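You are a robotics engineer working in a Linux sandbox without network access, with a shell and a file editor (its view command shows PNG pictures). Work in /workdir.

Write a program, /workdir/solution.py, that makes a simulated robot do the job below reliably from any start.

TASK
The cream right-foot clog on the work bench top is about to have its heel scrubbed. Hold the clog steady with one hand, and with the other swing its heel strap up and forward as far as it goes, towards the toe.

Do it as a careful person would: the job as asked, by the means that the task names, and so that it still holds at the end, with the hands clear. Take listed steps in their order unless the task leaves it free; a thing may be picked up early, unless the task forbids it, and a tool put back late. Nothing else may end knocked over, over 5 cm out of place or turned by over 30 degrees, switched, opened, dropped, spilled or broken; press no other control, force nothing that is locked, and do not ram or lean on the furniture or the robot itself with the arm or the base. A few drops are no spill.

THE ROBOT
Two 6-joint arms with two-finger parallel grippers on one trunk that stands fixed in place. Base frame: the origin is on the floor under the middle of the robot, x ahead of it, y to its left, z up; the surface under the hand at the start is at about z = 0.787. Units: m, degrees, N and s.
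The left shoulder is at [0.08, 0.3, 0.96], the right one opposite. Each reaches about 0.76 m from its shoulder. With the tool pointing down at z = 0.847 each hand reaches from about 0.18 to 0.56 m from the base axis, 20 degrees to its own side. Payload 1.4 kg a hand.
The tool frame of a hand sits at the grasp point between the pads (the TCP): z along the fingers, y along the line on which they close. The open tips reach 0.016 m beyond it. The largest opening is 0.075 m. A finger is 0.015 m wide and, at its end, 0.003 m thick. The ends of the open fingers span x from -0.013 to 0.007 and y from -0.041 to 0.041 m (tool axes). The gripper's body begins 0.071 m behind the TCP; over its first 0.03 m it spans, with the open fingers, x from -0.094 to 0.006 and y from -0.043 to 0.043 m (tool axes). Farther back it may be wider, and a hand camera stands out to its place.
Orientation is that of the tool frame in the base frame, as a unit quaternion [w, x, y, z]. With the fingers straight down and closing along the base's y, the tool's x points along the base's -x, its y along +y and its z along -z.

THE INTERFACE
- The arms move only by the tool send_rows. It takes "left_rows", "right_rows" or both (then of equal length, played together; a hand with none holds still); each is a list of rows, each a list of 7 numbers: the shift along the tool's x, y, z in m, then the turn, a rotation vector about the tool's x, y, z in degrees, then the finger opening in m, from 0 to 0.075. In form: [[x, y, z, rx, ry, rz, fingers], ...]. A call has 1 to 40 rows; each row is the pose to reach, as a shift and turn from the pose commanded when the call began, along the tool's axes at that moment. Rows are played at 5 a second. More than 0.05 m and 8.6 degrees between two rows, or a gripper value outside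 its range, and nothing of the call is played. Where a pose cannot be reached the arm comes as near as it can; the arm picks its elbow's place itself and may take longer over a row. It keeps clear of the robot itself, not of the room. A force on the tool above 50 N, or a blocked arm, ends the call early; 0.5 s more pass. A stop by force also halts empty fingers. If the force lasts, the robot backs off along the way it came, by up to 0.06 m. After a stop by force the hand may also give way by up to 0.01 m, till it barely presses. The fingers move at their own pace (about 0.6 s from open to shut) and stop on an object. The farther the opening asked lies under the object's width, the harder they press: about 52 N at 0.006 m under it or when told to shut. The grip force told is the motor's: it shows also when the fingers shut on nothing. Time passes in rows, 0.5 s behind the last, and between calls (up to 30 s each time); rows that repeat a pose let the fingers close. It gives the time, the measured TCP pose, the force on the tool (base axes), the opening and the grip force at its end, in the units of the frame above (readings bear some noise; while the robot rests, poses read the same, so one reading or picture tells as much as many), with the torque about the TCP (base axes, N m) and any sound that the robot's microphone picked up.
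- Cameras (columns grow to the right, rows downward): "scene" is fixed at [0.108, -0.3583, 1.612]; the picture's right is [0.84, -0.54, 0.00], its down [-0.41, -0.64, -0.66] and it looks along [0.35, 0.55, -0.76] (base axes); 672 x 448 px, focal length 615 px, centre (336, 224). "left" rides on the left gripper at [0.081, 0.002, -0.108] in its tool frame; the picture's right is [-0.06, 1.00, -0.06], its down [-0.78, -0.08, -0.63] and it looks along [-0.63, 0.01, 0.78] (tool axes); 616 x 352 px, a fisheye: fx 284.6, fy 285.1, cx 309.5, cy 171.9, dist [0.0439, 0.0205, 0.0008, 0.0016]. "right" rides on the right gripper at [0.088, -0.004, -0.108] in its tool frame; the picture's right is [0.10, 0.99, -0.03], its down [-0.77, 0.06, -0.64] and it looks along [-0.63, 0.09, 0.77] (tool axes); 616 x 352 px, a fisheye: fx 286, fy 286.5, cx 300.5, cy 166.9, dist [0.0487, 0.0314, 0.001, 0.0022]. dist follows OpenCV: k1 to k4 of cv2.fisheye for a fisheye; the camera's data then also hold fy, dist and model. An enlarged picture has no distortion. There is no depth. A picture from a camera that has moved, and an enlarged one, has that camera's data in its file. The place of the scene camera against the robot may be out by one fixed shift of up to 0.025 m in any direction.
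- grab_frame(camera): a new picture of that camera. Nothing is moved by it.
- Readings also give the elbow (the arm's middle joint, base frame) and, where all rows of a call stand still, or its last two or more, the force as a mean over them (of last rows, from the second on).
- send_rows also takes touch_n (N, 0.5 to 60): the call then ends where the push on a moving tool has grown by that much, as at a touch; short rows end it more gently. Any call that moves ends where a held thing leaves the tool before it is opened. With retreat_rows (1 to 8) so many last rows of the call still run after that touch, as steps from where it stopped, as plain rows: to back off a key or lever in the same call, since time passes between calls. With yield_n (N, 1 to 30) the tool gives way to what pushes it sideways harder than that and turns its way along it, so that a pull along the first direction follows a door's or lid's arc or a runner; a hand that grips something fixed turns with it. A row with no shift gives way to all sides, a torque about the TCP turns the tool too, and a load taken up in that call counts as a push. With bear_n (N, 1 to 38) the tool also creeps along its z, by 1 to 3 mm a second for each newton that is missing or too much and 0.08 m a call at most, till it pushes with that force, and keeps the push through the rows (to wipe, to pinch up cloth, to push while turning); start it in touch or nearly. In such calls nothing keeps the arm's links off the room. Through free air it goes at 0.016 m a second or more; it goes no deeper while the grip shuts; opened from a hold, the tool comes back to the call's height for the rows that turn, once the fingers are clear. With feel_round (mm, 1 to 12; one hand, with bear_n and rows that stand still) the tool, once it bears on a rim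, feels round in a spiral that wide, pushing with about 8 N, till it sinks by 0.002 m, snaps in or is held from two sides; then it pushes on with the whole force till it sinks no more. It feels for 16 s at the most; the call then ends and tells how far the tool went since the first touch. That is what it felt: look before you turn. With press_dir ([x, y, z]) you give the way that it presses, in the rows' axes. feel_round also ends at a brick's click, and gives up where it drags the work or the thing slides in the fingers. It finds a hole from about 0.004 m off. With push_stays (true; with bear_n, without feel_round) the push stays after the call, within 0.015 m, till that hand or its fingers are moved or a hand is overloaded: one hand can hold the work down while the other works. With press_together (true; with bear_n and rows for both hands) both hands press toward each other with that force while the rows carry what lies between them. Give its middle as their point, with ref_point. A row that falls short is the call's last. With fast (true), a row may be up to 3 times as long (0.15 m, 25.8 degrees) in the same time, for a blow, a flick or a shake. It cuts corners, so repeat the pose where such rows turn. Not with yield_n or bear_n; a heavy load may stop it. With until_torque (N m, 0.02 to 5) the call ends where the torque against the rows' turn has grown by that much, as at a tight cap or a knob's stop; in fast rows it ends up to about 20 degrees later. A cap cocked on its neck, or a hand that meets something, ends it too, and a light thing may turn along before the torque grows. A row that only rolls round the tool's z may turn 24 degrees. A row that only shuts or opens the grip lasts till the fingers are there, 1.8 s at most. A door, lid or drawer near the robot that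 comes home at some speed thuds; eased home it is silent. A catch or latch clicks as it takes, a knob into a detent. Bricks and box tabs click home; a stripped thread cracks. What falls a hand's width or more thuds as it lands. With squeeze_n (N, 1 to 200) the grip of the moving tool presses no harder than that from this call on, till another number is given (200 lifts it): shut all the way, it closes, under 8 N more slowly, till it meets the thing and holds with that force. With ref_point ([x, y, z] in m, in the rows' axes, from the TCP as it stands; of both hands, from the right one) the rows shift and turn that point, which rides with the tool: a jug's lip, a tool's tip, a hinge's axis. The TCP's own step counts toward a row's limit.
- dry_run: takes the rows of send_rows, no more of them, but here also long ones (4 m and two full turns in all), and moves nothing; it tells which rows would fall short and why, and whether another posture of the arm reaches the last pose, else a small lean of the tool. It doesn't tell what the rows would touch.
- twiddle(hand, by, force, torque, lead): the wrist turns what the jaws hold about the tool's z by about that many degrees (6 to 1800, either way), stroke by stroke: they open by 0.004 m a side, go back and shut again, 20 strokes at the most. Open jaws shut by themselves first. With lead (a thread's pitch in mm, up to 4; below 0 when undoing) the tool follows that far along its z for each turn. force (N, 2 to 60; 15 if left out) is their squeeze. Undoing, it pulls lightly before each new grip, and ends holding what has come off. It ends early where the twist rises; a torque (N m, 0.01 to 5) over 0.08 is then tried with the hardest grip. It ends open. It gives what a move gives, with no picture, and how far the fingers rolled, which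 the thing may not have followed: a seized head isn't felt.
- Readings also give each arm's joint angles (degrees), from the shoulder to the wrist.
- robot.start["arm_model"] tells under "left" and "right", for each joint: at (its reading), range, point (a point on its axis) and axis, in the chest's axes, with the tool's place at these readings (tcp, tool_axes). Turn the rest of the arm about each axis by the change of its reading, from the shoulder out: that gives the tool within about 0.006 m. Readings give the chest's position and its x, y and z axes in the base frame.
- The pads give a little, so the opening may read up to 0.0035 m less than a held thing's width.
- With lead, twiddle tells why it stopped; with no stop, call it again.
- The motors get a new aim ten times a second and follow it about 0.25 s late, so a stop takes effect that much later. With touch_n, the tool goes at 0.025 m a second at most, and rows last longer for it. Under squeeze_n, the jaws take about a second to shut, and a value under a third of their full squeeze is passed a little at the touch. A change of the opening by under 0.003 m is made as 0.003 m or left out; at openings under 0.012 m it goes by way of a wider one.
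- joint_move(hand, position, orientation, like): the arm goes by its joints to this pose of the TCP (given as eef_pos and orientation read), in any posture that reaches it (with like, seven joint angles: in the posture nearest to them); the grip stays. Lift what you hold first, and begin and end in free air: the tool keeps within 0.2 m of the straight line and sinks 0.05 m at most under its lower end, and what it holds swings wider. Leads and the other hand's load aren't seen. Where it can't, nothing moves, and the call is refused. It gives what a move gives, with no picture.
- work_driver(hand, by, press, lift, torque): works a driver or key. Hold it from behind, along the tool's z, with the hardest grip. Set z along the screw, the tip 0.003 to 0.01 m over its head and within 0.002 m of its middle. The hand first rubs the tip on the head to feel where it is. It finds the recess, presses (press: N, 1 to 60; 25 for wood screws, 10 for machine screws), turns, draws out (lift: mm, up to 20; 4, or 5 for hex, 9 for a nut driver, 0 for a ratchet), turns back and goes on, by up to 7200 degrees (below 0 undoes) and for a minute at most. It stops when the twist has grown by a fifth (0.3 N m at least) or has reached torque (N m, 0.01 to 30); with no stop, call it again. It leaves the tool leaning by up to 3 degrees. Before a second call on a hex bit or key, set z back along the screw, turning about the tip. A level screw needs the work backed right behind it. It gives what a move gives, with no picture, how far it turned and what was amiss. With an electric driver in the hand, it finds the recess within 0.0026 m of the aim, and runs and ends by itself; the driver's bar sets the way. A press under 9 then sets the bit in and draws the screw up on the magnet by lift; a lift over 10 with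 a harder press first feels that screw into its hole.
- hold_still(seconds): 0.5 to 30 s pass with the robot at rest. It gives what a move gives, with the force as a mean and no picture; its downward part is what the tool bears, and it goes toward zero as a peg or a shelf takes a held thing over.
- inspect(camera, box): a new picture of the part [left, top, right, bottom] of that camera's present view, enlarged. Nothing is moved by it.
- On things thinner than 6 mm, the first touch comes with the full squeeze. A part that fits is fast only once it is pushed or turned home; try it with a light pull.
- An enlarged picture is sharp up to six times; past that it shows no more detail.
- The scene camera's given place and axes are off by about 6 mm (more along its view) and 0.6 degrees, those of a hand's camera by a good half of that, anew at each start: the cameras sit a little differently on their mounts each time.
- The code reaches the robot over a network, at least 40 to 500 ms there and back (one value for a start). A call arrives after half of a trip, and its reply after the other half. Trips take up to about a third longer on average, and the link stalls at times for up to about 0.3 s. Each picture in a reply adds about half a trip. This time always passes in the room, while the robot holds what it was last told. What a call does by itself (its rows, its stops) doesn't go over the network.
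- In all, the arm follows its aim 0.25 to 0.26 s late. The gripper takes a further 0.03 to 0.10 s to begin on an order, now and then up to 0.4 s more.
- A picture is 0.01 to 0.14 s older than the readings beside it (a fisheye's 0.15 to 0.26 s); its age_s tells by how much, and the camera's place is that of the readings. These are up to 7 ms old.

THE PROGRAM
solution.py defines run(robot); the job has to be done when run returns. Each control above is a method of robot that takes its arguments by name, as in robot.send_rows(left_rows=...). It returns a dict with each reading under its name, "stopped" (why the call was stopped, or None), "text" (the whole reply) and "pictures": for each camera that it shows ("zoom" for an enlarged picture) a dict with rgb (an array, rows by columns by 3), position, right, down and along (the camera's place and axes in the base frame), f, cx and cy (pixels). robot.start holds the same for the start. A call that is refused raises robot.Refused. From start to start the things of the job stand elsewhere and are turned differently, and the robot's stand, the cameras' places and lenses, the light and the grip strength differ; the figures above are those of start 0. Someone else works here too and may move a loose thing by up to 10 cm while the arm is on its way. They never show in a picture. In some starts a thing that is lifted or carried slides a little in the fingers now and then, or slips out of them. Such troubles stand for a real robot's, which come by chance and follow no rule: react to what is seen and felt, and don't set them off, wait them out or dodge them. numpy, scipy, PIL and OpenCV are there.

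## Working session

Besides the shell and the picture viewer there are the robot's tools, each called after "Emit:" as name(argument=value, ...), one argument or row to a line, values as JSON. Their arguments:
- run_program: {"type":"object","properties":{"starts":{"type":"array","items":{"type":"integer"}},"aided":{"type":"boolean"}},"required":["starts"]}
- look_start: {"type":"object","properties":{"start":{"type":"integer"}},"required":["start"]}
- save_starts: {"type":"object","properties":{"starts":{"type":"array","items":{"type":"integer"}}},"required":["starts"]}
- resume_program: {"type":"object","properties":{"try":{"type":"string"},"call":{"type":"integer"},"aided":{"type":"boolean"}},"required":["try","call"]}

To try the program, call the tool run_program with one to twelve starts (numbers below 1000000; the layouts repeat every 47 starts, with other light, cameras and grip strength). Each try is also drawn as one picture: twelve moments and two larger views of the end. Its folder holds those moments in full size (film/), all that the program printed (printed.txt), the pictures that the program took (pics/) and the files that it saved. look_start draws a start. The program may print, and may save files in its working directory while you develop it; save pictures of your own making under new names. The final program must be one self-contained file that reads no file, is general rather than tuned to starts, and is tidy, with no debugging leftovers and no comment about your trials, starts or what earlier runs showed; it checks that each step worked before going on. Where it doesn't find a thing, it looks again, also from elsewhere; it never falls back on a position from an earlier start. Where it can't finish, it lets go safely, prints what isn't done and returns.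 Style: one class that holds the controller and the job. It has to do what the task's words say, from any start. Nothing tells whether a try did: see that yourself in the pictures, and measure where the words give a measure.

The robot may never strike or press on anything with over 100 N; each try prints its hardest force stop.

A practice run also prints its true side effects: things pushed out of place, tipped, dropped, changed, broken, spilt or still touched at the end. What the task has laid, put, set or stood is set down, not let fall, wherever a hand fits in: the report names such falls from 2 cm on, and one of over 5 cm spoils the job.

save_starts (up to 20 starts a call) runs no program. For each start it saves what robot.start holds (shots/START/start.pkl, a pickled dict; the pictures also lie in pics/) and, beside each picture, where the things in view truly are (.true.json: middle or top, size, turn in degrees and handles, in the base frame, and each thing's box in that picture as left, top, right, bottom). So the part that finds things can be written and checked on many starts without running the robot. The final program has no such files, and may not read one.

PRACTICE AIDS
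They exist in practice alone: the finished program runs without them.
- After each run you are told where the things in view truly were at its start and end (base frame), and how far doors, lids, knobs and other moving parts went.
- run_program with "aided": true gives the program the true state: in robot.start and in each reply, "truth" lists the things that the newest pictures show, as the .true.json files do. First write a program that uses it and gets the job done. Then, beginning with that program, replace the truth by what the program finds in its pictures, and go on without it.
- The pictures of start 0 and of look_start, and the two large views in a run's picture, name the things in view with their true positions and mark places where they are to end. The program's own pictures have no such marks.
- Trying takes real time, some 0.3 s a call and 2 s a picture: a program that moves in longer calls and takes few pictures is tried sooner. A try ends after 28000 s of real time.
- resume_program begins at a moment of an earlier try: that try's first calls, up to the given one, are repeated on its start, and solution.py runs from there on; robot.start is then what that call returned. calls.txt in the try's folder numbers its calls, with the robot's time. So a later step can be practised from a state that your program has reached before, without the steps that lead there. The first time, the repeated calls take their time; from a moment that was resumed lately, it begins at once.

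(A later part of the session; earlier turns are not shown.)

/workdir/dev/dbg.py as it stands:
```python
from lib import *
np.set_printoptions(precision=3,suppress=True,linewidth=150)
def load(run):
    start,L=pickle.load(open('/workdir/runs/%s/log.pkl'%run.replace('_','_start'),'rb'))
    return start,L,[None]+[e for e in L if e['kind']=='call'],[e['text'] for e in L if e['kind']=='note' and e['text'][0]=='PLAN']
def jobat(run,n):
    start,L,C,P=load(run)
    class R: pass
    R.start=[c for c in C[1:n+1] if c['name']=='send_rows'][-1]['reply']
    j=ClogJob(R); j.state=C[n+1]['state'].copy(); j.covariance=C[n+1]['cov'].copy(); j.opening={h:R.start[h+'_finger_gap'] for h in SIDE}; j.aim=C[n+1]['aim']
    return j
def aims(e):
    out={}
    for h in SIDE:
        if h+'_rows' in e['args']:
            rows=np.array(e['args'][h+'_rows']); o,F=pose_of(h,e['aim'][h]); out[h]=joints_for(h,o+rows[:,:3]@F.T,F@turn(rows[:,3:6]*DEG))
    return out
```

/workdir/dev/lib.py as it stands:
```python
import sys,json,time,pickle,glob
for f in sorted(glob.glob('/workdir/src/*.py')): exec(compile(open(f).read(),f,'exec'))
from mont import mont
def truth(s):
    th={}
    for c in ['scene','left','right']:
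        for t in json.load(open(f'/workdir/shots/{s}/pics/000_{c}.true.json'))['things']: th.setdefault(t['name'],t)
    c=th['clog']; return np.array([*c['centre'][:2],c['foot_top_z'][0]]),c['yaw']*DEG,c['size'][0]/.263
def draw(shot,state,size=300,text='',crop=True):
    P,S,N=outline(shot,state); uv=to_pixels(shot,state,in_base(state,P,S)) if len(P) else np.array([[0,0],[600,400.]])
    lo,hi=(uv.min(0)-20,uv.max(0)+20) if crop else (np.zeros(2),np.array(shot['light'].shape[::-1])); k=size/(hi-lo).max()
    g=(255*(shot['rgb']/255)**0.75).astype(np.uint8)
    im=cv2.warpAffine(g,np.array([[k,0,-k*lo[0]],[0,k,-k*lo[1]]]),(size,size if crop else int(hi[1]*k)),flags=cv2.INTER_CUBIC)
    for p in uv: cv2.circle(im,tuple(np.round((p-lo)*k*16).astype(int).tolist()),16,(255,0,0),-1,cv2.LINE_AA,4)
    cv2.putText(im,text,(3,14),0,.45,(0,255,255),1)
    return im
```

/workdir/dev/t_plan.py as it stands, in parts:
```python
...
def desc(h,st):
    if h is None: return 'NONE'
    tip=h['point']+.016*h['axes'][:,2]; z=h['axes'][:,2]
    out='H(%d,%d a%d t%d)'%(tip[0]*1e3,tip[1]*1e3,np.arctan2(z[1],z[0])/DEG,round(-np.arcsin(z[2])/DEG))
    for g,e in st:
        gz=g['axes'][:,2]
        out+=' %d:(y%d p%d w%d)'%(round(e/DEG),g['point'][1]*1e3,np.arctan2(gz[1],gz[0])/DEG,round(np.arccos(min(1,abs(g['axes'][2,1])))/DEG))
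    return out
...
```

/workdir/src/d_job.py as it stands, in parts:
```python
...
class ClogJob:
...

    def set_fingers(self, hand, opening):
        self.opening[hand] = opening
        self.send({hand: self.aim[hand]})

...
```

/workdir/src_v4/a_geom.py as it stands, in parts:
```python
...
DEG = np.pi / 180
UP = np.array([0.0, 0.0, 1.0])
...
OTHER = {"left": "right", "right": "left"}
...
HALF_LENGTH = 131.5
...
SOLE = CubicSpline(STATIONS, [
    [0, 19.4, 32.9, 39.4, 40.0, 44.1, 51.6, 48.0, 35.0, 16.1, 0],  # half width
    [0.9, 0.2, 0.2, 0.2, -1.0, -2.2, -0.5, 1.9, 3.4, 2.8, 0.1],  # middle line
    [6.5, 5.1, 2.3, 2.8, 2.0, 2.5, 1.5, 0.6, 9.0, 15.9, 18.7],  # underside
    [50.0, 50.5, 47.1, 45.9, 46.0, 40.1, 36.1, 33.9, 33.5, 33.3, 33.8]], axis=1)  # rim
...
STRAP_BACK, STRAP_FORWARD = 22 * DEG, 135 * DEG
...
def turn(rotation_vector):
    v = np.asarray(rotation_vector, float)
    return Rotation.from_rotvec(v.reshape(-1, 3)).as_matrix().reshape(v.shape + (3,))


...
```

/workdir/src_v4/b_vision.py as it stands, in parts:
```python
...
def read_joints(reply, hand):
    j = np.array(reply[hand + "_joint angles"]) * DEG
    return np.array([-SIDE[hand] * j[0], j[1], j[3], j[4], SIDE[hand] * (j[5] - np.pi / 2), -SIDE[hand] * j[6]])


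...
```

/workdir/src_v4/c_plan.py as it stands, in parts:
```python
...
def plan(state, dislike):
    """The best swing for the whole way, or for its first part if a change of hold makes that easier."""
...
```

```bash
cd /workdir/dev && export OMP_NUM_THREADS=1 OPENBLAS_NUM_THREADS=1 && python3 - <<'E'
from dbg import *
s,L,C,P=load('039_2012')
for n in (73,74,75,76):
    e=C[n]
    print(n, e['reply']['text'][:900] if n==76 else '')
    for h,A in aims(e).items():
        print(h,'aim before',(e['aim'][h]/DEG).round(1))
        print((A/DEG).round(1)); print('read',(read_joints(e['reply'],h)/DEG).round(1))
        print(np.array(e['args'][h+'_rows']).round(3))
E
cat ../runs/039_start2012/printed.txt
```

```text
73 
left aim before [-17.   92.6  56.6 -26.5 -29.3 -76.9]
[[-16.8  93.2  56.9 -25.4 -28.4 -76.6]
 [-16.6  93.7  57.1 -24.3 -27.6 -76.3]
 [-16.4  94.2  57.4 -23.2 -26.7 -76. ]
 [-16.2  94.7  57.6 -22.1 -25.8 -75.7]
 [-16.1  95.2  57.9 -21.1 -24.9 -75.4]
 [-15.9  95.7  58.2 -20.  -24.1 -75.1]
 [-15.7  96.2  58.4 -18.9 -23.2 -74.8]
 [-15.5  96.6  58.7 -17.8 -22.3 -74.6]
 [-15.5  96.6  58.7 -17.8 -22.3 -74.6]]
read [-16.4  90.4  55.8 -31.3 -29.1 -77.3]
[[ -0.002   0.013  -0.     -1.774  -0.649  -0.699   0.   ]
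 [ -0.003   0.025  -0.001  -3.556  -1.279  -1.377   0.   ]
 [ -0.005   0.038  -0.001  -5.346  -1.891  -2.032   0.   ]
 [ -0.006   0.05   -0.002  -7.143  -2.484  -2.666   0.   ]
 [ -0.007   0.063  -0.003  -8.949  -3.059  -3.279   0.   ]
 [ -0.007   0.075  -0.005 -10.762  -3.614  -3.872   0.   ]
 [ -0.008   0.088  -0.007 -12.584  -4.149  -4.444   0.   ]
 [ -0.008   0.1    -0.009 -14.413  -4.664  -4.997   0.   ]
 [ -0.008   0.1    -0.009 -14.413  -4.664  -4.997   0.   ]]
right aim before [ 40.3  65.7  64.1  20.4 -55.2  57.7]
[[ 40.3  65.6  64.1  20.5 -55.6  58. ]
 [ 40.3  65.5  64.2  20.6 -55.9  58.2]
 [ 40.2  65.4  64.2  20.6 -56.2  58.5]
 [ 40.2  65.3  64.2  20.7 -56.6  58.8]
 [ 40.2  65.2  64.2  20.8 -56.9  59.1]
 [ 40.2  65.   64.2  20.9 -57.2  59.3]
 [ 40.2  64.9  64.3  21.  -57.6  59.6]
 [ 40.1  64.8  64.3  21.1 -57.9  59.9]
 [ 40.1  64.8  64.3  21.1 -57.9  59.9]]
read [ 40.2  65.6  64.5  18.7 -54.7  59.9]
[[-0.002 -0.    -0.     0.2   -0.287  0.286  0.   ]
 [-0.003 -0.001 -0.     0.399 -0.575  0.573  0.   ]
 [-0.005 -0.001 -0.     0.597 -0.865  0.859  0.   ]
 [-0.007 -0.002 -0.     0.793 -1.155  1.145  0.   ]
 [-0.008 -0.002 -0.     0.988 -1.446  1.432  0.   ]
 [-0.01  -0.003 -0.     1.182 -1.738  1.718  0.   ]
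 [-0.012 -0.003 -0.     1.374 -2.031  2.004  0.   ]
 [-0.014 -0.004 -0.001  1.565 -2.325  2.29   0.   ]
 [-0.014 -0.004 -0.001  1.565 -2.325  2.29   0.   ]]
74 
left aim before [-15.5  96.6  58.7 -17.8 -22.3 -74.6]
[[-15.2  96.6  58.6 -18.1 -21.7 -74.6]
 [-15.   96.5  58.5 -18.3 -21.1 -74.6]
 [-14.7  96.4  58.4 -18.5 -20.5 -74.6]
 [-14.4  96.3  58.3 -18.7 -19.8 -74.6]
 [-14.4  96.3  58.3 -18.7 -19.8 -74.6]]
read [-16.3  90.6  55.7 -32.2 -28.8 -77.6]
[[-0.005 -0.002 -0.     0.204 -0.901 -0.047  0.   ]
 [-0.01  -0.003 -0.001  0.406 -1.801 -0.098  0.   ]
 [-0.015 -0.005 -0.001  0.606 -2.699 -0.153  0.   ]
 [-0.02  -0.006 -0.002  0.805 -3.595 -0.211  0.   ]
 [-0.02  -0.006 -0.002  0.805 -3.595 -0.211  0.   ]]
right aim before [ 40.1  64.8  64.3  21.1 -57.9  59.9]
[[ 40.2  63.6  67.9  17.2 -59.   60.5]
 [ 40.2  62.5  71.4  13.4 -60.1  61.2]
 [ 40.3  61.3  75.    9.5 -61.2  61.8]
 [ 40.3  60.1  78.5   5.6 -62.3  62.4]
 [ 40.3  60.1  78.5   5.6 -62.3  62.4]]
read [ 40.7  61.3  77.8   3.1 -56.   59.4]
[[-0.    -0.003  0.001 -0.167 -1.337  1.889  0.   ]
 [-0.001 -0.008  0.001 -0.329 -2.657  3.791  0.   ]
 [-0.001 -0.012  0.002 -0.485 -3.961  5.705  0.   ]
 [-0.002 -0.017  0.001 -0.635 -5.247  7.631  0.   ]
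 [-0.002 -0.017  0.001 -0.635 -5.247  7.631  0.   ]]
75 
left aim before [-14.4  96.3  58.3 -18.7 -19.8 -74.6]
[[-14.4  96.3  58.3 -18.7 -19.8 -74.6]
 [-14.4  96.3  58.3 -18.7 -19.8 -74.6]
 [-14.4  96.3  58.3 -18.7 -19.8 -74.6]
 [-14.4  96.3  58.3 -18.7 -19.8 -74.6]]
read [-16.3  90.6  55.7 -32.1 -28.7 -77.6]
[[0. 0. 0. 0. 0. 0. 0.]
 [0. 0. 0. 0. 0. 0. 0.]
 [0. 0. 0. 0. 0. 0. 0.]
 [0. 0. 0. 0. 0. 0. 0.]]
right aim before [ 40.3  60.1  78.5   5.6 -62.3  62.4]
[[ 40.5  59.4  82.2   0.5 -62.7  62.1]
 [ 40.6  58.6  85.8  -4.7 -63.2  61.9]
 [ 40.7  57.8  89.4  -9.8 -63.6  61.6]
 [ 40.7  57.8  89.4  -9.8 -63.6  61.6]]
read [ 41.1  58.6  87.9 -11.5 -56.5  57.2]
[[ 0.002 -0.004 -0.    -0.862 -0.832  1.669  0.   ]
 [ 0.004 -0.008 -0.001 -1.707 -1.658  3.349  0.   ]
 [ 0.005 -0.013 -0.002 -2.535 -2.475  5.042  0.   ]
 [ 0.005 -0.013 -0.002 -2.535 -2.475  5.042  0.   ]]
76 time_s: 133.6
left_eef_pos: [0.6431, 0.0247, 0.6582]
left_orientation: [0.196, -0.347, 0.778, -0.485]
left_wrist_force: [-1.2, 0.6, 1.8]
left_moment: [-0.11, -0.1, -0.05]
left_finger_gap: 0.0
left_grip_force: 0.1
left_joint angles: [15.5, 92.6, 0.0, 56.5, -29.1, 64.8, 78.2]
left_elbow: [0.3329, 0.2239, 0.948]
right_eef_pos: [0.5505, -0.0353, 0.7733]
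right_orientation: [0.57, 0.317, 0.757, -0.037]
right_wrist_force: [1.5, 1.4, 0.3]
right_moment: [-0.13, 0.19, -0.12]
right_finger_gap: 0.0179
right_grip_force: 58.9
right_joint angles: [41.4, 58.1, 0.0, 90.5, -14.1, 150.2, 59.5]
right_elbow: [0.243, -0.1391, 1.1001]
left joints allow a turn about the tool's z of: [200.0, -40.0]
right joints allow a turn about the tool's z of: [50.0, -180.0]
chest position: [-0.0001, -0.0, 0.96]
chest axes: [[1.0, 0.0, 0.0], [0.0, 1.0, 0.0], [0.0, 0.0, 1.0]]
stops so far: 1, the hardest at 80 N
stopped in row
left aim before [-14.4  96.3  58.3 -18.7 -19.8 -74.6]
[[-14.4  96.3  58.3 -18.7 -19.8 -74.6]
 [-14.4  96.3  58.3 -18.7 -19.8 -74.6]
 [-14.4  96.3  58.3 -18.7 -19.8 -74.6]
 [-14.4  96.3  58.3 -18.7 -19.8 -74.6]]
read [-15.5  92.6  56.5 -29.1 -25.2 -78.2]
[[0. 0. 0. 0. 0. 0. 0.]
 [0. 0. 0. 0. 0. 0. 0.]
 [0. 0. 0. 0. 0. 0. 0.]
 [0. 0. 0. 0. 0. 0. 0.]]
right aim before [ 40.7  57.8  89.4  -9.8 -63.6  61.6]
[[ 40.9  57.9  92.3 -15.  -64.   61.1]
 [ 41.   58.   95.1 -20.1 -64.4  60.7]
 [ 41.2  58.1  98.  -25.3 -64.8  60.3]
 [ 41.2  58.1  98.  -25.3 -64.8  60.3]]
read [ 41.4  58.1  90.5 -14.1 -60.2  59.5]
[[ 0.004 -0.005 -0.    -0.786 -0.791  1.512  0.   ]
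 [ 0.007 -0.01  -0.001 -1.554 -1.577  3.035  0.   ]
 [ 0.009 -0.016 -0.001 -2.305 -2.357  4.571  0.   ]
 [ 0.009 -0.016 -0.001 -2.305 -2.357  4.571  0.   ]]
Setback: stopped in row 2 (left hand): the force on the tool passed its limit at 80 N (the readings are from after the stop); the commanded pose is now the measured one
The heel strap is right forward.
```

View /workdir/runs/039_start2012/film.png

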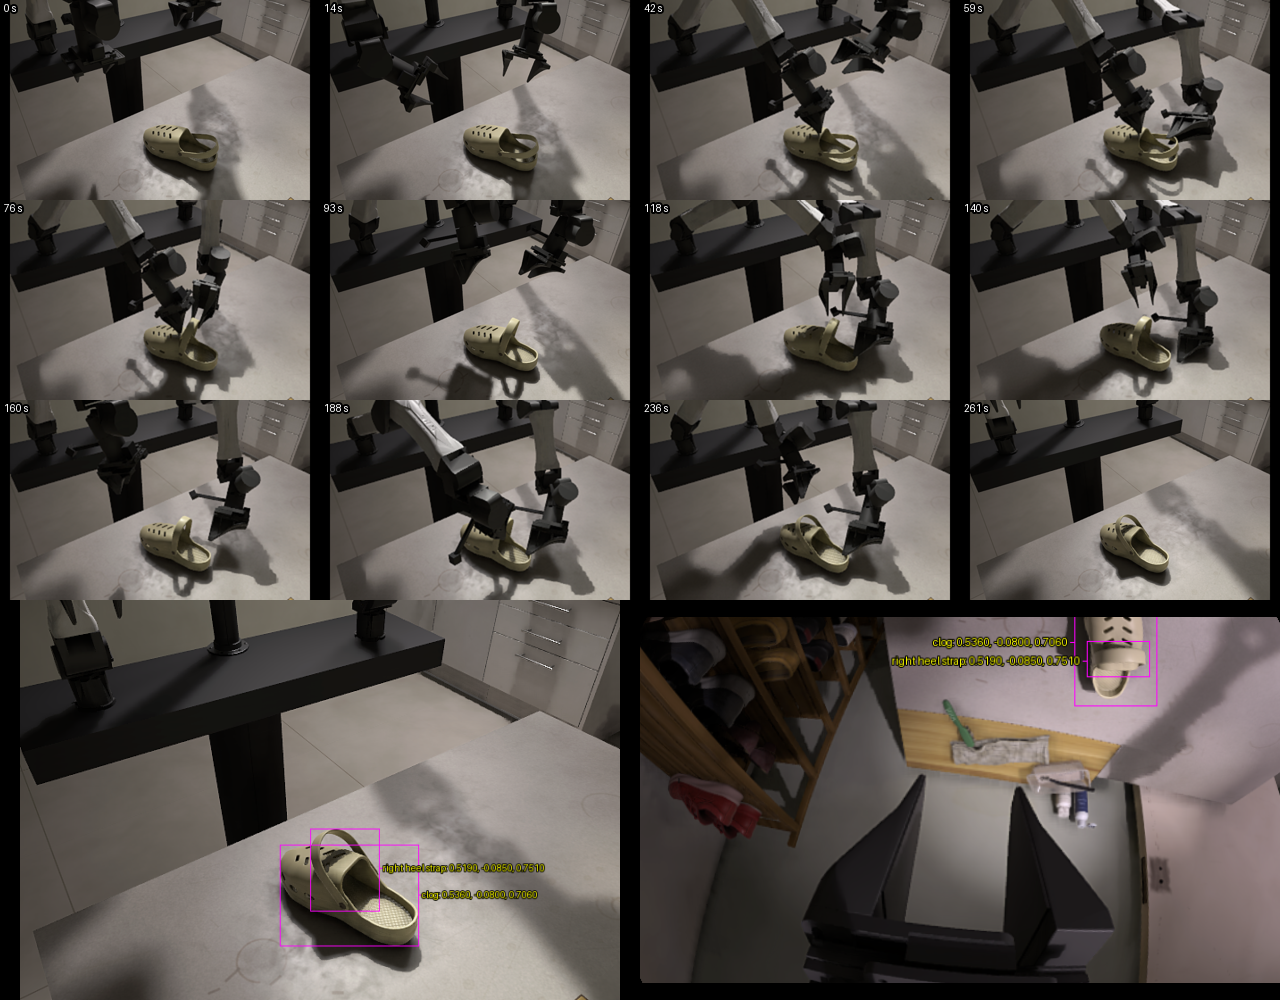

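```bash
cd /workdir/dev && export OMP_NUM_THREADS=1 OPENBLAS_NUM_THREADS=1 && cat sw.py lib.py | head -70; cat ../src/b_vision.py
```

```text
from dbg import *
run=sys.argv[1]; a,b=int(sys.argv[2]),int(sys.argv[3])
s,L,C,P=load(run); n=0; T={}
for e in L:
    if e['kind']=='call':
        n+=1; r=e['reply']; T.update({x['name']:x for x in r.get('truth',[])})
        if a<=n<=b and e['name']=='send_rows':
            c,st=T['clog'],T['right heel strap']; H=turn(c['yaw']*DEG*UP); out='\n%d %s s%.0f t%d (%d %d %d)'%(n,e['stack'][-1],st['now'],c['tilt'],c['centre'][0]*1e3,c['centre'][1]*1e3,c['yaw'])
            for h in aims(e):
                F=-np.array(r[h+'_wrist_force']); M=-np.array(r[h+'_moment']); tcp=pose_of(h,read_joints(r,h)+e['state'][OFFSET[h]])[0]
                out+=' %s F%s M%s g%.0f'%(h[0],(F@H).round().astype(int),((M+np.cross(tcp-st['pivot'],F))@H).round(1),r[h+'_finger_gap']*1e3)
            print(' '.join(out.split(' ')).replace('  ',' '),end='')
    elif e['kind']=='note' and a<=n<=b and e['text'][0]!='PLAN': print(' |',e['text'].replace('want ','')[:50],end='')
    elif e['kind']=='look' and a<=n<=b: print(' |look %.2f s%.0f'%(e['share'],e['state'][STRAP]/DEG),end='')
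print()
import sys,json,time,pickle,glob
for f in sorted(glob.glob('/workdir/src/*.py')): exec(compile(open(f).read(),f,'exec'))
from mont import mont
def truth(s):
    th={}
    for c in ['scene','left','right']:
        for t in json.load(open(f'/workdir/shots/{s}/pics/000_{c}.true.json'))['things']: th.setdefault(t['name'],t)
    c=th['clog']; return np.array([*c['centre'][:2],c['foot_top_z'][0]]),c['yaw']*DEG,c['size'][0]/.263
def draw(shot,state,size=300,text='',crop=True):
    P,S,N=outline(shot,state); uv=to_pixels(shot,state,in_base(state,P,S)) if len(P) else np.array([[0,0],[600,400.]])
    lo,hi=(uv.min(0)-20,uv.max(0)+20) if crop else (np.zeros(2),np.array(shot['light'].shape[::-1])); k=size/(hi-lo).max()
    g=(255*(shot['rgb']/255)**0.75).astype(np.uint8)
    im=cv2.warpAffine(g,np.array([[k,0,-k*lo[0]],[0,k,-k*lo[1]]]),(size,size if crop else int(hi[1]*k)),flags=cv2.INTER_CUBIC)
    for p in uv: cv2.circle(im,tuple(np.round((p-lo)*k*16).astype(int).tolist()),16,(255,0,0),-1,cv2.LINE_AA,4)
    cv2.putText(im,text,(3,14),0,.45,(0,255,255),1)
    return im
# The pictures. What they estimate is one vector: the clog's place, yaw, size and strap angle, each
# camera's shift and turn on its mount, and how far each arm's joints are from their readings.
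PLACE, YAW, SIZE, STRAP = slice(0, 3), 3, 4, 5
MOUNT = {"scene": slice(6, 12), "left": slice(12, 18), "right": slice(18, 24)}
OFFSET = {"left": slice(24, 30), "right": slice(30, 36)}
FIRST_GUESS = np.r_[0.53, 0, 0.73, 0, 0.95, STRAP_BACK, np.zeros(30)]
FIRST_SPREAD = np.r_[0.2, 0.2, 0.06, np.pi, 0.05, 3 * DEG, 0.01, 0.01, 0.016, [0.4 * DEG] * 3,
                     ([0.0025] * 3 + [0.3 * DEG] * 3) * 2, [1.8 * DEG] * 12]


def clog_mesh():
    """Corners, whether each belongs to the strap, quads, and edges as two corners and two quads."""
    grids = [sole_grid(31), upper_grid(19), strap_grid(31)]
    corners = np.concatenate([g.reshape(-1, 3) for g in grids])
    quads, first = [], 0
    for grid in grids:
        index = first + np.arange(grid.size // 3).reshape(grid.shape[:2])
        beside = np.roll(index, -1, 1)
        quads += np.stack([index[:-1], index[1:], beside[1:], beside[:-1]], -1).reshape(-1, 4).tolist()
        first += index.size
    edges = {}
    for number, quad in enumerate(quads):
        for i in range(4):
            edges.setdefault(tuple(sorted((quad[i - 1], quad[i]))), []).append(number)
    on_strap = np.arange(first) >= first - grids[-1].size // 3
    return corners, on_strap, np.array(quads), np.array([[*ends, at[0], at[-1]] for ends, at in edges.items()])


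CORNERS, ON_STRAP, QUADS, EDGES = clog_mesh()


def strap_turn(angle):
    return turn(np.multiply.outer(angle, [0, 1, 0]))


def in_base(state, points, on_strap):
    """Points of the clog or of its strap in the base frame, for one state or many."""
    points = np.where(np.asarray(on_strap)[..., None], HINGE + points @ inverse(strap_turn(state[..., STRAP])), points)
    heading = turn(state[..., YAW, None] * UP)
    return state[..., None, PLACE] + state[..., None, None, SIZE] * (points @ inverse(heading))


def camera_pose(shot, state):
    camera, position, axes = shot["camera"], shot["position"], shot["axes"]
    if camera in SIDE:
        read_tcp, read_axes = pose_of(camera, shot["joints"][camera])
        tcp, tool_axes = pose_of(camera, shot["joints"][camera] + state[..., OFFSET[camera]])
        error = tool_axes @ read_axes.T
        position, axes = tcp + apply(error, position - read_tcp), error @ axes
    mount = state[..., MOUNT[camera]]
    return position + apply(axes, mount[..., :3]), axes @ turn(mount[..., 3:])


def to_pixels(shot, state, points):
    position, axes = camera_pose(shot, state)
    x, y, z = np.moveaxis((points - position[..., None, :]) @ axes, -1, 0)
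    if shot.get("model") == "fisheye":
        aside = np.hypot(x, y) + 1e-9
        angle = np.arctan2(aside, z)
        gain = angle * np.polyval([*shot["dist"][::-1], 1], np.minimum(angle, 1.25) ** 2) / aside
    else:
        gain = 1 / np.maximum(z, 0.01)
    return vectors(shot["cx"] + shot["f"] * gain * x, shot["cy"] + shot.get("fy", shot["f"]) * gain * y)


def pixels_per_mm(shot, state):
    return shot["f"] / np.linalg.norm(state[PLACE] + MIDDLE - camera_pose(shot, state)[0]) / 1000


def sample(image, pixels):
    return ndimage.map_coordinates(image, [pixels[..., 1], pixels[..., 0]], order=1, mode="nearest")


def in_view(shot, state, points):
    """Which points lie inside the picture and behind neither arm."""
    pixels = to_pixels(shot, state, points)
    seen = ((pixels > 4) & (pixels < np.array(shot["light"].shape[::-1]) - 5)).all(-1)
    eye = camera_pose(shot, state)[0]
    sight, depth = unit(points - eye), np.linalg.norm(points - eye, axis=-1)
    for hand in SIDE:
        centres, radii = arm_balls(hand, shot["joints"][hand] + state[OFFSET[hand]], shot["opening"][hand])
        nearest = eye + np.clip(sight @ (centres - eye).T, 0, depth[:, None])[..., None] * sight[:, None]
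        margin = 0.003 if hand == shot["camera"] else 0.008
        apart = np.linalg.norm(centres - eye, axis=-1) > radii + 0.03
        seen &= ~((np.linalg.norm(nearest - centres, axis=-1) < radii + margin) & apart).any(-1)
    return seen


def silhouette(shot, state):
    """The model's corners in the base frame and in the picture, and its mask at twice the picture's size."""
    corners = in_base(state, CORNERS, ON_STRAP)
    pixels = np.clip(to_pixels(shot, state, corners), -2000, 2000)
    mask = np.zeros(2 * np.array(shot["light"].shape), np.uint8)
    for quad in np.round(pixels[QUADS] * 32).astype(np.int32):
        cv2.fillConvexPoly(mask, quad, 1, cv2.LINE_8, 4)
    return corners, pixels, mask


def outline(shot, state):
    """The model's visible outline: points on it, whether on the strap, and outward normals in the picture."""
    corners, pixels, mask = silhouette(shot, state)
    quads = pixels[QUADS]
    a, b = quads[:, 2] - quads[:, 0], quads[:, 3] - quads[:, 1]
    facing = a[:, 0] * b[:, 1] > a[:, 1] * b[:, 0]
    ends = EDGES[(facing[EDGES[:, 2]] != facing[EDGES[:, 3]]) | (EDGES[:, 2] == EDGES[:, 3]), :2]
    ends = ends[np.linalg.norm(pixels[ends[:, 1]] - pixels[ends[:, 0]], axis=-1) > 2 * pixels_per_mm(shot, state)]
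    normals = unit((pixels[ends[:, 1]] - pixels[ends[:, 0]])[:, ::-1] * [1, -1])
    behind, ahead = (sample(mask, 2 * (pixels[ends].mean(1) + step * normals)).astype(int) for step in (-1.1, 1.1))
    keep = (behind != ahead) & in_view(shot, state, corners[ends].mean(1))
    return CORNERS[ends[keep]].mean(1), ON_STRAP[ends[keep, 0]], (normals * (behind - ahead)[:, None])[keep]


def with_colours(shot, state):
    """The shot with maps of how like the clog each pixel is: yellower than the bench mat, but less so than wood."""
    across = np.linspace(-0.24, 0.24, 25)
    mat = state[PLACE] + vectors(across[:, None], across, 0).reshape(-1, 3)
    pixels = np.vstack([to_pixels(shot, state, mat)[in_view(shot, state, mat)], [shot["cx"], shot["cy"]]])
    yellower = shot["yellow"] - np.percentile(sample(shot["yellow"], pixels), 30)
    lighter = shot["light"] - np.median(sample(shot["light"], pixels))
    tint = np.minimum(yellower, 0.7 - yellower)
    cream = np.interp(yellower, [0, 0.16, 0.4, 0.6], [0, 1, 1, 0]) * np.interp(lighter, [-1.3, -0.8], [0, 1])
    return {**shot, "tint": tint, "cream": cream.astype(np.float32)}


def with_learned_colours(shot, state, doubt_mm):
    """The shot with those maps learned from it: how often each colour lies inside the model rather than round it."""
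    mask = silhouette(shot, state)[2][::2, ::2].copy()
    depth_mm = (cv2.distanceTransform(mask, cv2.DIST_L2, 3)
                - cv2.distanceTransform(1 - mask, cv2.DIST_L2, 3)) / pixels_per_mm(shot, state)
    near = depth_mm > -80
    cells = vectors(np.clip((shot["yellow"] + 0.4) / 0.015, 0, 99), np.clip((shot["light"] - 1.7) / 0.1, 0, 39))
    counts = [np.histogram2d(*cells[near].T[::-1] + 0.5, (40, 100), ((0, 40), (0, 100)), weights=weights)[0]
              for weights in (0.5 + 0.5 * np.tanh(depth_mm[near] / doubt_mm), None)]
    inside, everywhere = ndimage.gaussian_filter(counts, (0, 2, 1.5))
    cream = (sample(inside, cells) + 5 * shot["cream"]) / (sample(everywhere, cells) + 5)
    return {**shot, "tint": 0.2 * cream, "cream": cream.astype(np.float32)}


def rough_fit(shot, state, covariance, blurs_mm, rng, count=300):
    """Draws states ever closer round those whose silhouette parts cream from the rest. Gives score and state."""
    score = 0.0
    for blur_mm in blurs_mm:
        points, on_strap, normals = outline(shot, state)
        if len(points) < 20:
            return 0.0, state
        blur = max(blur_mm * pixels_per_mm(shot, state), 1)
        image = cv2.GaussianBlur(shot["cream"], (0, 0), blur)
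        guesses = rng.multivariate_normal(state, covariance, count, method="eigh", check_valid="ignore")
        pixels = to_pixels(shot, guesses, in_base(guesses, points, on_strap))
        step = 1.5 * blur * normals
        scores = (sample(image, pixels - step) - sample(image, pixels + step)).sum(-1) / (len(points) + 20)
        best = guesses[np.argsort(scores)[-count // 12:]]
        score, state, covariance = scores.max(), best.mean(0), 0.85 * np.cov(best.T) + 0.15 * covariance
    return score, state


def find_edges(shot, pixels, normals, reach):
    """How far along each normal the clog's edge lies in the picture, and how sure that is."""
    steps = np.arange(-2 * np.ceil(reach) - 4, 2 * np.ceil(reach) + 5) / 2
    lines = (pixels[:, None] + normals[:, None] * steps[:, None]
             + np.multiply.outer([-1.5, 0, 1.5], normals[:, None, ::-1] * [1, -1]))
    tint, light = sample(shot["tint"], lines).mean(0), np.exp(sample(shot["light"], lines).mean(0))
    fall = ndimage.correlate1d(tint, np.array([1, 1, 1, 1, 0, -1, -1, -1, -1]) / 4)[:, 4:-4]
    contrast = np.abs(light[:, 6:-2] - light[:, 2:-6]) / light.mean(1, keepdims=True)
    strength = fall + 0.25 * contrast * np.clip(fall / 0.04 + 0.3, 0, 1)
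    steps = steps[4:-4]
    best = np.argmax(strength * (1 - 0.4 * (steps / steps[-1]) ** 2), 1)
    sure = np.clip((strength[np.arange(len(best)), best] - 0.03) / 0.07, 0, 1)
    return steps[best], sure * (np.abs(steps[best]) < steps[-1])


def fine_fit(shot, state, prior, covariance):
    """An iterated Kalman update on the silhouette's edges. Gives the share that fits, state and covariance."""
    information = np.linalg.inv(covariance)
    for reach_mm in (12, 9, 6, 4, 3, 3):
        points, on_strap, normals = outline(shot, state)
        if len(points) < 20:
            return 0.0, prior, covariance
        scale = pixels_per_mm(shot, state)
        reach = max(reach_mm * scale, 2.5)
        nudged = state + 1e-6 * np.eye(len(state) + 1, len(state))
        pixels = to_pixels(shot, nudged, in_base(nudged, points, on_strap))
        slopes = ((pixels[:-1] - pixels[-1]) * normals).sum(-1).T / 1e-6
        misses, sure = find_edges(shot, pixels[-1], normals, reach)
        change = np.zeros_like(state)
        for _ in range(5):
            weights = sure / (1 + ((misses - slopes @ change) / (0.3 * reach)) ** 2) / (1 + (2 * scale) ** 2)
            total = information + slopes.T @ (slopes * weights[:, None])
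            change = np.linalg.solve(total, slopes.T @ (weights * misses) + information @ (prior - state))
        state = state + change
    return np.mean((sure > 0.2) * (np.abs(misses) < 0.6 * reach)), state, np.linalg.inv(total)


def read_joints(reply, hand):
    j = np.array(reply[hand + "_joint angles"]) * DEG
    return np.array([-SIDE[hand] * j[0], j[1], j[3], j[4], SIDE[hand] * (j[5] - np.pi / 2), -SIDE[hand] * j[6]])


def make_shot(camera, picture, reply):
    """A picture with its colour maps and the arms' readings."""
    log = np.log(cv2.GaussianBlur(np.asarray(picture["rgb"], np.float32), (0, 0), 0.7) + 6)
    axes = Rotation.from_matrix(np.stack([picture[key] for key in ("right", "down", "along")], -1)).as_matrix()
    return {**picture, "camera": camera, "position": np.array(picture["position"]), "axes": axes,
            "yellow": log @ np.float32([0.35, 0.65, -1]), "light": log.mean(-1),
            "joints": {hand: read_joints(reply, hand) for hand in SIDE},
            "opening": {hand: reply[hand + "_finger_gap"] for hand in SIDE}}


def track(shot, state, covariance, rng):
    """Fits the model near its estimate; a fit that is too far from it counts as none. Gives what fine_fit gives."""
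    shot = with_colours(shot, state)
    learned = with_learned_colours(shot, state, 10)
    guesses = [rough_fit(maps, state, covariance, (12, 8, 5, 3), rng, 500)[1] for maps in (shot, learned, learned)]
    fits = [fine_fit(learned, guess, state, covariance) for guess in (state, *guesses)]
    likely = [fit for fit in fits if (fit[1] - state) @ np.linalg.solve(covariance, fit[1] - state) < 7 ** 2]
    if not likely:
        return 0.0, state, covariance
    guess = max(likely, key=lambda fit: fit[0])[1]
    return fine_fit(with_learned_colours(shot, guess, 4), guess, state, covariance)


def search(shot, state, covariance, rng):
    """Looks for the clog all over the bench, turned any way. Gives what fine_fit gives."""
    state, covariance = state.copy(), covariance.copy()
    state[:2] = FIRST_GUESS[:2]
    covariance[[0, 1, YAW], :] = covariance[:, [0, 1, YAW]] = 0
    covariance[[0, 1, YAW], [0, 1, YAW]] = np.square([0.03, 0.03, 15 * DEG])
    shot = with_colours(shot, state)
    scale = pixels_per_mm(shot, state)
    blobs = cv2.GaussianBlur(shot["cream"], (0, 0), 35 * scale) - cv2.GaussianBlur(shot["cream"], (0, 0), 110 * scale)
    places = vectors(np.arange(0.22, 0.95, 0.015)[:, None], np.arange(-0.6, 0.6, 0.015), state[PLACE][2])
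    seen = in_view(shot, state, places.reshape(-1, 3) + MIDDLE).reshape(places.shape[:2])
    response = sample(blobs, to_pixels(shot, state, places + MIDDLE)) * seen
    peaks = (response == ndimage.maximum_filter(response, 13)) & (response > max(0.08, 0.4 * response.max()))
    rough = []
    for place in places[peaks][np.argsort(-response[peaks])[:4]]:
        sight = place + MIDDLE - shot["position"]
        along_sight = np.eye(len(state))
        along_sight[:2, 2] = sight[:2] / sight[2]
        spread = along_sight @ covariance @ along_sight.T
        for yaw in np.arange(0, 360, 30) * DEG:
            state[PLACE], state[YAW] = place, yaw
            rough.append((*rough_fit(shot, state.copy(), spread, (16, 10, 6, 4), rng), spread))
    rough.sort(key=lambda fit: -fit[0])
    fits = [(0.0, state, covariance)]
    for _, guess, spread in rough[:6]:
        prior = state.copy()
        prior[:2] = guess[:2] - spread[:2, 2] / spread[2, 2] * (guess[2] - state[2])
        prior[YAW] = guess[YAW]
        fits.append(fine_fit(shot, guess, prior, spread))
    return max(fits, key=lambda fit: fit[0])
```

```bash
cd /workdir/dev && export OMP_NUM_THREADS=1 OPENBLAS_NUM_THREADS=1 && cat > slide.py <<'E'
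from dbg import *
rows=[]
for d in sorted(sum([glob.glob('/workdir/runs/%s_start*'%n) for n in sys.argv[1:]],[])):
    run=d.split('/')[-1].replace('_start','_')
    try: s,L,C,P=load(run)
    except Exception: continue
    T={}; cur=None; n=0
    for e in L:
        if e['kind']=='note' and e['text'][0]=='PLAN':
            _,h,hold,strokes,cost=e['text']; cur=dict(run=run,h=h,hold=hold,c0=None,tq=0,sl=[],F=[],n=n); rows.append(cur)
        elif e['kind']=='note' and cur and 'torque' in e['text']:
            cur['tq']=max(cur['tq'],float(e['text'].split('torque')[1].split()[0]))
        elif e['kind']=='call':
            n+=1
            r=e['reply']; T.update({x['name']:x for x in r.get('truth',[])})
            if not cur or 'clog' not in T or cur['hold'] is None or e['name']!='send_rows': continue
            c=T['clog']; H=turn(c['yaw']*DEG*UP); p=np.array(c['centre'])+H@(cur['hold']['point']*[1,1,0])
            if e['stack'][-1]=='set_fingers' and cur['c0'] is None: cur['c0']=p
            if e['stack'][-1]=='swing':
                cur['sl'].append((p-cur['c0'])@H); cur['F'].append([-np.array(r[x+'_wrist_force'])@H for x in (cur['h'],OTHER[cur['h']])])
rows=[r for r in rows if r['sl']]
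for kind in (0,1):
    R=[r for r in rows if (r['hold']['point'][0]>-0.05)==kind]
    m=np.array([np.linalg.norm(np.array(r['sl'])[:,:2],axis=1).max() for r in R])*1e3
    print(['heel','upper'][kind],len(R),np.percentile(m,[25,50,75,90,100]))
    for r,x in zip(R,m):
        if x>6:
            k=np.linalg.norm(np.array(r['sl'])[:,:2],axis=1).argmax(); z=r['hold']['axes'][:,2]
            print(' ',r['run'],r['n'],'tq',r['tq'],'firm %.0f'%r['hold']['firm'],'tilt %.0f head %.0f'%(np.arcsin(-z[2])/DEG,np.arctan2(z[1],z[0])/DEG),(r['sl'][k]*1e3).round(),r['F'][k][0].round(),r['F'][k][1].round(),(np.array(r['sl'])[:,0]*1e3).round().astype(int))
E
python3 slide.py 032 033 034 035 036 037 038 039
```

```text
heel 55 [ 1.414  2.282  3.955  7.314 22.902]
  032_102 46 tq 2.5 firm 13 tilt 34 head -86 [ 2. -6.  3.] [ -5.  -3. -12.] [ 8. -3. -0.] [0 2 3 3 3 1 1 1 0]
  033_102 88 tq 2.5 firm 16 tilt 26 head -35 [ -2. -10.   0.] [ -4.  -0. -13.] [  1.  -8. -18.] [ 1  1  1  1  1  1  1  1 -2]
  036_2007 7 tq 1.8 firm 16 tilt 18 head -71 [ 5. -3.  1.] [ -2.   1. -14.] [  5.   6. -11.] [0 2 3 3 3 3 3 3 3 3 3 2 2 2 2 2 2 2 5]
  037_2013 63 tq 2.5 firm 16 tilt 18 head -102 [ 7.  4. -1.] [ -6.  -3. -15.] [ 6. -1. -9.] [1 3 3 3 3 3 3 5 4 4 7]
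  038_2026 50 tq 2.5 firm 16 tilt 26 head 0 [2. 6. 1.] [ -3.  -2. -13.] [ 8. -1. -8.] [0 0 0 0 0 0 0 1 2]
  038_2033 98 tq 0.8 firm 16 tilt 26 head -56 [ -0. -15.   0.] [ -2.   2. -12.] [ 6.  1. -8.] [-1 -1 -1 -1  0  0]
  039_2012 51 tq 2.5 firm 16 tilt 18 head 101 [16. 16. -1.] [-1.  1. -2.] [ 2.  1. -0.] [-1  7 10 16]
  039_2012 87 tq 2.5 firm 16 tilt 26 head 102 [ 3.  8. -3.] [ -2.  -4. -10.] [  8.  -1. -14.] [0 3 3 3 3 2 2 2 2 3]
  039_2024 86 tq 2.5 firm 16 tilt 26 head -35 [  2. -12.   0.] [ -2.   4. -12.] [ 8.  3. -6.] [0 0 0 0 2]
upper 60 [1.    1.224 2.237 2.778 4.977]
```

```bash
cd /workdir/dev && export OMP_NUM_THREADS=1 OPENBLAS_NUM_THREADS=1 && python3 sw.py 038_2033 118 128 | cut -c1-190; python3 sw.py 039_2024 105 116 | cut -c1-190; cat t_plan.py; cat sum.py
```

```text
 |look 0.92 s111
119 move s111 t0 (466 41 143) l F[-3 0 1] M[ 0. -0.2 0.1] g42 | miss 2
120 set_fingers s111 t0 (465 41 143) l F[-3 -1 1] M[ 0.1 -0.2 0.1] g22
121 swing s111 t0 (465 40 144) l F[-3 0 1] M[ 0.1 -0.2 0.3] g22 r F[ 2  1 -13] M[-0.2 -1.2 -0.1] g0 | 111 now 110 torque 0.3 holder 9
122 swing s117 t0 (465 40 144) l F[ 9 1 -1] M[ 0.1 0.8 -0. ] g22 r F[ -6 -5 -13] M[-0.1 -1.1 0.5] g0 | 117 now 116 torque 0.7 holder 9
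123 swing s123 t0 (465 40 144) l F[ 6 -1 -1] M[ 0.2 0.6 -0. ] g22 r F[ -4 -4 -14] M[-0.1 -1.2 0.4] g0 | 123 now 122 torque 0.7 holder 9
124 swing s129 t0 (465 40 144) l F[ 4 -1 1] M[ 0.3 0.4 -0. ] g22 r F[ 1  2 -13] M[-0.1 -1.2 -0.2] g0 | 129 now 129 torque 0.7 holder 9
125 swing s135 t0 (465 41 144) l F[9 0 0] M[ 0.2 1.3 -0.2] g22 r F[ -2 -3 -14] M[-0.1 -1.4 0.3] g0 | 135 now 134 torque 0.7 holder 9
126 swing s135 t0 (464 44 149) l F[ 6 1 -8] M[0.1 2.2 0.7] g22 r F[ -2  2 -12] M[-0. -1.1 -0.3] g0 | 144 now 134 torque 0.8 holder 14
127 ease s135 t0 (464 43 149) l F[-1 0 0] M[ 0.1 -0.1 0.2] g22 r F[ 2 5 -3] M[ 0. -0.5 -0.5] g0
128 set_fingers s135 t0 (464 43 149) l F[-2 -1 0] M[ 0. -0.1 0.1] g42
 |look 0.98 s116
106 move s116 t0 (448 -203 102) l F[2 1 0] M[-0.1 0.2 -0. ] g42
107 move s116 t0 (448 -203 102) l F[2 0 2] M[-0.  0. -0.1] g42
108 move s116 t0 (448 -203 102) l F[5 2 0] M[-0.1 0.4 -0. ] g42
109 move s116 t0 (448 -203 102) l F[6 1 0] M[-0.1 0.4 -0.1] g42 | miss 5
110 set_fingers s116 t0 (448 -203 102) l F[5 2 0] M[-0.1 0.2 0. ] g19
111 swing s116 t0 (448 -203 102) l F[9 2 0] M[0.2 1. 0.1] g19 r F[ -3 -1 -16] M[-0.2 -1.2 0.2] g0 | 116 now 118 torque 1.2 holder 5
112 swing s123 t0 (448 -203 102) l F[11 1 -4] M[0.3 1.5 0.4] g19 r F[ -2  0 -13] M[-0.1 -1. -0. ] g0 | 122 now 125 torque 2.5 holder 6
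113 swing s129 t0 (448 -203 102) l F[11 1 -2] M[0.2 1.4 0.2] g19 r F[ -1  0 -13] M[-0.1 -1. -0.1] g0 | 129 now 132 torque 2.2 holder 5
114 swing s135 t0 (448 -203 102) l F[13 3 -1] M[ 0.  1.7 -0. ] g19 r F[ -3 -2 -13] M[ 0. -0.8 0.1] g0 | 135 now 138 torque 1.9 holder 5
115 swing s135 t0 (450 -199 106) l F[ 8 3 -6] M[-0.1 2.  0.6] g20 r F[ -2  4 -12] M[ 0. -0.6 -0.4] g0 | 147 now 139 torque 1.6 holder 10
116 ease s135 t0 (450 -199 106) l F[-4 0 -4] M[-0.3 0.4 0.5] g20 r F[3 5 0] M[ 0.1 0. -0.5] g0
from lib import *
from multiprocessing import Pool
def desc(h,st):
    if h is None: return 'NONE'
    tip=h['point']+.016*h['axes'][:,2]; z=h['axes'][:,2]
    out='H(%d,%d a%d t%d)'%(tip[0]*1e3,tip[1]*1e3,np.arctan2(z[1],z[0])/DEG,round(-np.arcsin(z[2])/DEG))
    for g,e in st:
        gz=g['axes'][:,2]
        out+=' %d:(y%d p%d w%d)'%(round(e/DEG),g['point'][1]*1e3,np.arctan2(gz[1],gz[0])/DEG,round(np.arccos(min(1,abs(g['axes'][2,1])))/DEG))
    return out
def one(n):
    o,yaw,s=truth(n%47)
    if n>46:
        g=np.random.default_rng(n); a=g.uniform(0,6.3); o=o+g.uniform(.03,.1)*np.array([np.cos(a),np.sin(a),0]); yaw+=g.uniform(-14,14)*DEG
    st=np.r_[o,yaw,s,STRAP_BACK,np.zeros(30)]; t=time.time()
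    c,h,H,S=plan(st,lambda h,q:np.zeros(q.shape[:-1]))
    return c,'%d %s %d %s %.1f %s %.0fs'%(n,o.round(2),round(yaw/DEG),(h or "-")[0],c,desc(H,S),time.time()-t)
if __name__=='__main__':
    R=Pool(2).map(one,[int(a) for a in sys.argv[1:]] or range(141))
    for c,r in R:
        if c>6.5 or len(R)<50: print(r)
from lib import *
from t_plan import desc
LIM=int(__import__("os").environ.get("LIM",460))
def summ(run):
    start,L=pickle.load(open(run+'/log.pkl','rb')); out=run.split('start')[1]+':'; n=0; T=None; sw=[]; shares=[]; t=0; tq=[]
    def tru(r,T):
        t={x['name']:x for x in r.get('truth',[])}; T=dict(T or {}); T.update(t); return T
    T=tru(start,None)
    def flush():
        nonlocal out,sw
        if sw:
            a=np.array(sw); out+=' [s%.0f tilt%d mv%d yw%d tq%.1f F%d g%.0f-%.0f]'%(a[-1,0],a[:,1].max(),np.linalg.norm(a[:,2:4]-a[0,2:4],axis=1).max()*1e3,abs((a[:,4]-a[0,4]+180)%360-180).max(),np.median(a[1:,5]) if len(a)>1 else 0,a[:,6].max(),a[:,7].min()*1e3,a[:,7].max()*1e3); sw=[]
    for e in L:
        if e['kind']=='call':
            n+=1; r=e['reply']; T0=T; T=tru(r,T); t=r.get('time_s',t)
            if 'clog' in T0 and 'swing' not in e['stack']:
                d=np.linalg.norm(np.subtract(T['clog']['centre'],T0['clog']['centre']))
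                if d>.004: out+=' (%d %s MOVED %d %d)'%(n,e['stack'][-2 if e['stack'][-1]=='move' else -1],d*1e3,(T['clog']['yaw']-T0['clog']['yaw']+180)%360-180)
            if e['name']!='send_rows': continue
            h=[k[:-5] for k in e['args'] if k.endswith('t_rows')][0]
            if 'right heel strap' in T and ('swing' in e['stack'] or e['stack'][-2:]==['grip_strap','set_fingers']):
                c,s=T['clog'],T['right heel strap']; F=np.array(r.get(h+'_mean force',r[h+'_wrist_force'])); M=np.array(r[h+'_moment']); tcp=pose_of(h,read_joints(r,h)+e['state'][OFFSET[h]])[0]
                sw.append([s['now'],c['tilt'],*c['centre'][:2],c['yaw'],-(M+np.cross(tcp-s['pivot'],F))@s['axis'],np.linalg.norm(F),r[h+'_finger_gap']])
            else: flush()
        elif e['kind']=='look':
            if e['ok']: shares.append(e['share'])
            else: out+=' (%d BADLOOK %s %.2f)'%(n,e['camera'],e['share'])
            st=e['state']
        elif e['kind']=='note':
            x=e['text']
            if x[0]=='PLAN': out+=' %s %.1f %s'%(x[1][0],x[4],desc(*x[2:4]))
            elif not x.startswith('want'): flush(); out+=' <%d %s>'%(n,(x[8:] if x.startswith('SETB') else x).replace('the ','')[:60 if x.startswith('SETB') else 900])
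            elif ' torque ' in x: tq.append(float(x.split()[5]))
    print(out[:LIM],'| fit%.2f T%.1f est%.0f true%.0f n%d %ds'%(min(shares),np.median(tq or [0]),st[STRAP]/DEG,T['right heel strap']['now'],n,t))
for run in sys.argv[1:]: summ(run)
```

```bash
cd /workdir/dev && export OMP_NUM_THREADS=1 OPENBLAS_NUM_THREADS=1 && cat ed.py && cat > t_plan2.py <<'E'
from t_plan import *
def margin(h):
    t=np.linspace(-1.3,1.3,200); w=SOLE(np.abs(t))[0]; R=np.c_[-.96*HALF_LENGTH*np.cos(t),.86*np.sign(t)*w]/1e3
    tip=h['point']+.016*h['axes'][:,2]
    return np.linalg.norm(R-tip[:2],axis=1).min()*1e3 if tip[0]<-.05 else np.nan
def two(n):
    o,yaw,s=truth(n%47)
    st=np.r_[o,yaw,s,STRAP_BACK if n<47 else 80*DEG,np.zeros(30)]; t=time.time()
    c,h,H,S=plan(st,lambda h,q:np.zeros(q.shape[:-1]))
    return c,margin(H) if H else np.nan,(h or '-')[0]+desc(H,S),time.time()-t
if __name__=='__main__':
    R=Pool(2).map(two,range(94)); pickle.dump(R,open('/tmp/%s.pkl'%sys.argv[1],'wb'))
    for part in (R[:47],R[47:]):
        m=np.array([r[1] for r in part]); print('cost',np.percentile([r[0] for r in part],[25,50,75,90,100]),'heel',np.isfinite(m).sum(),'margin',np.sort(m[np.isfinite(m)]).round(),'time',np.percentile([r[3] for r in part],[50,100]))
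E
time python3 t_plan2.py base
```

```text
def sub(path, old, new):
    s=open(path).read(); assert s.count(old)==1,(s.count(old),path,old); open(path,'w').write(s.replace(old,new))
g='/workdir/src/a_geom.py'; v='/workdir/src/b_vision.py'; p='/workdir/src/c_plan.py'; j='/workdir/src/d_job.py'
cost [3.03503512 3.41958733 4.81806931 6.76141453 9.51327839] heel 16 margin [ 7. 11. 11. 11. 13. 13. 13. 13. 13. 13. 13. 13. 13. 13. 13. 14.] time [ 4.97058964 13.57883406]
cost [0.99568844 1.35436232 2.9021075  3.37916196 6.08244445] heel 43 margin [ 7.  7.  9. 10. 10. 11. 11. 11. 12. 13. 13. 13. 13. 13. 13. 13. 13. 13.
 13. 13. 13. 13. 13. 13. 13. 14. 14. 14. 14. 14. 14. 14. 14. 14. 14. 14.
 14. 14. 14. 14. 14. 14. 14.] time [0.94435692 1.41457105]
real	2m31.234s
user	4m44.984s
sys	0m5.513s
```

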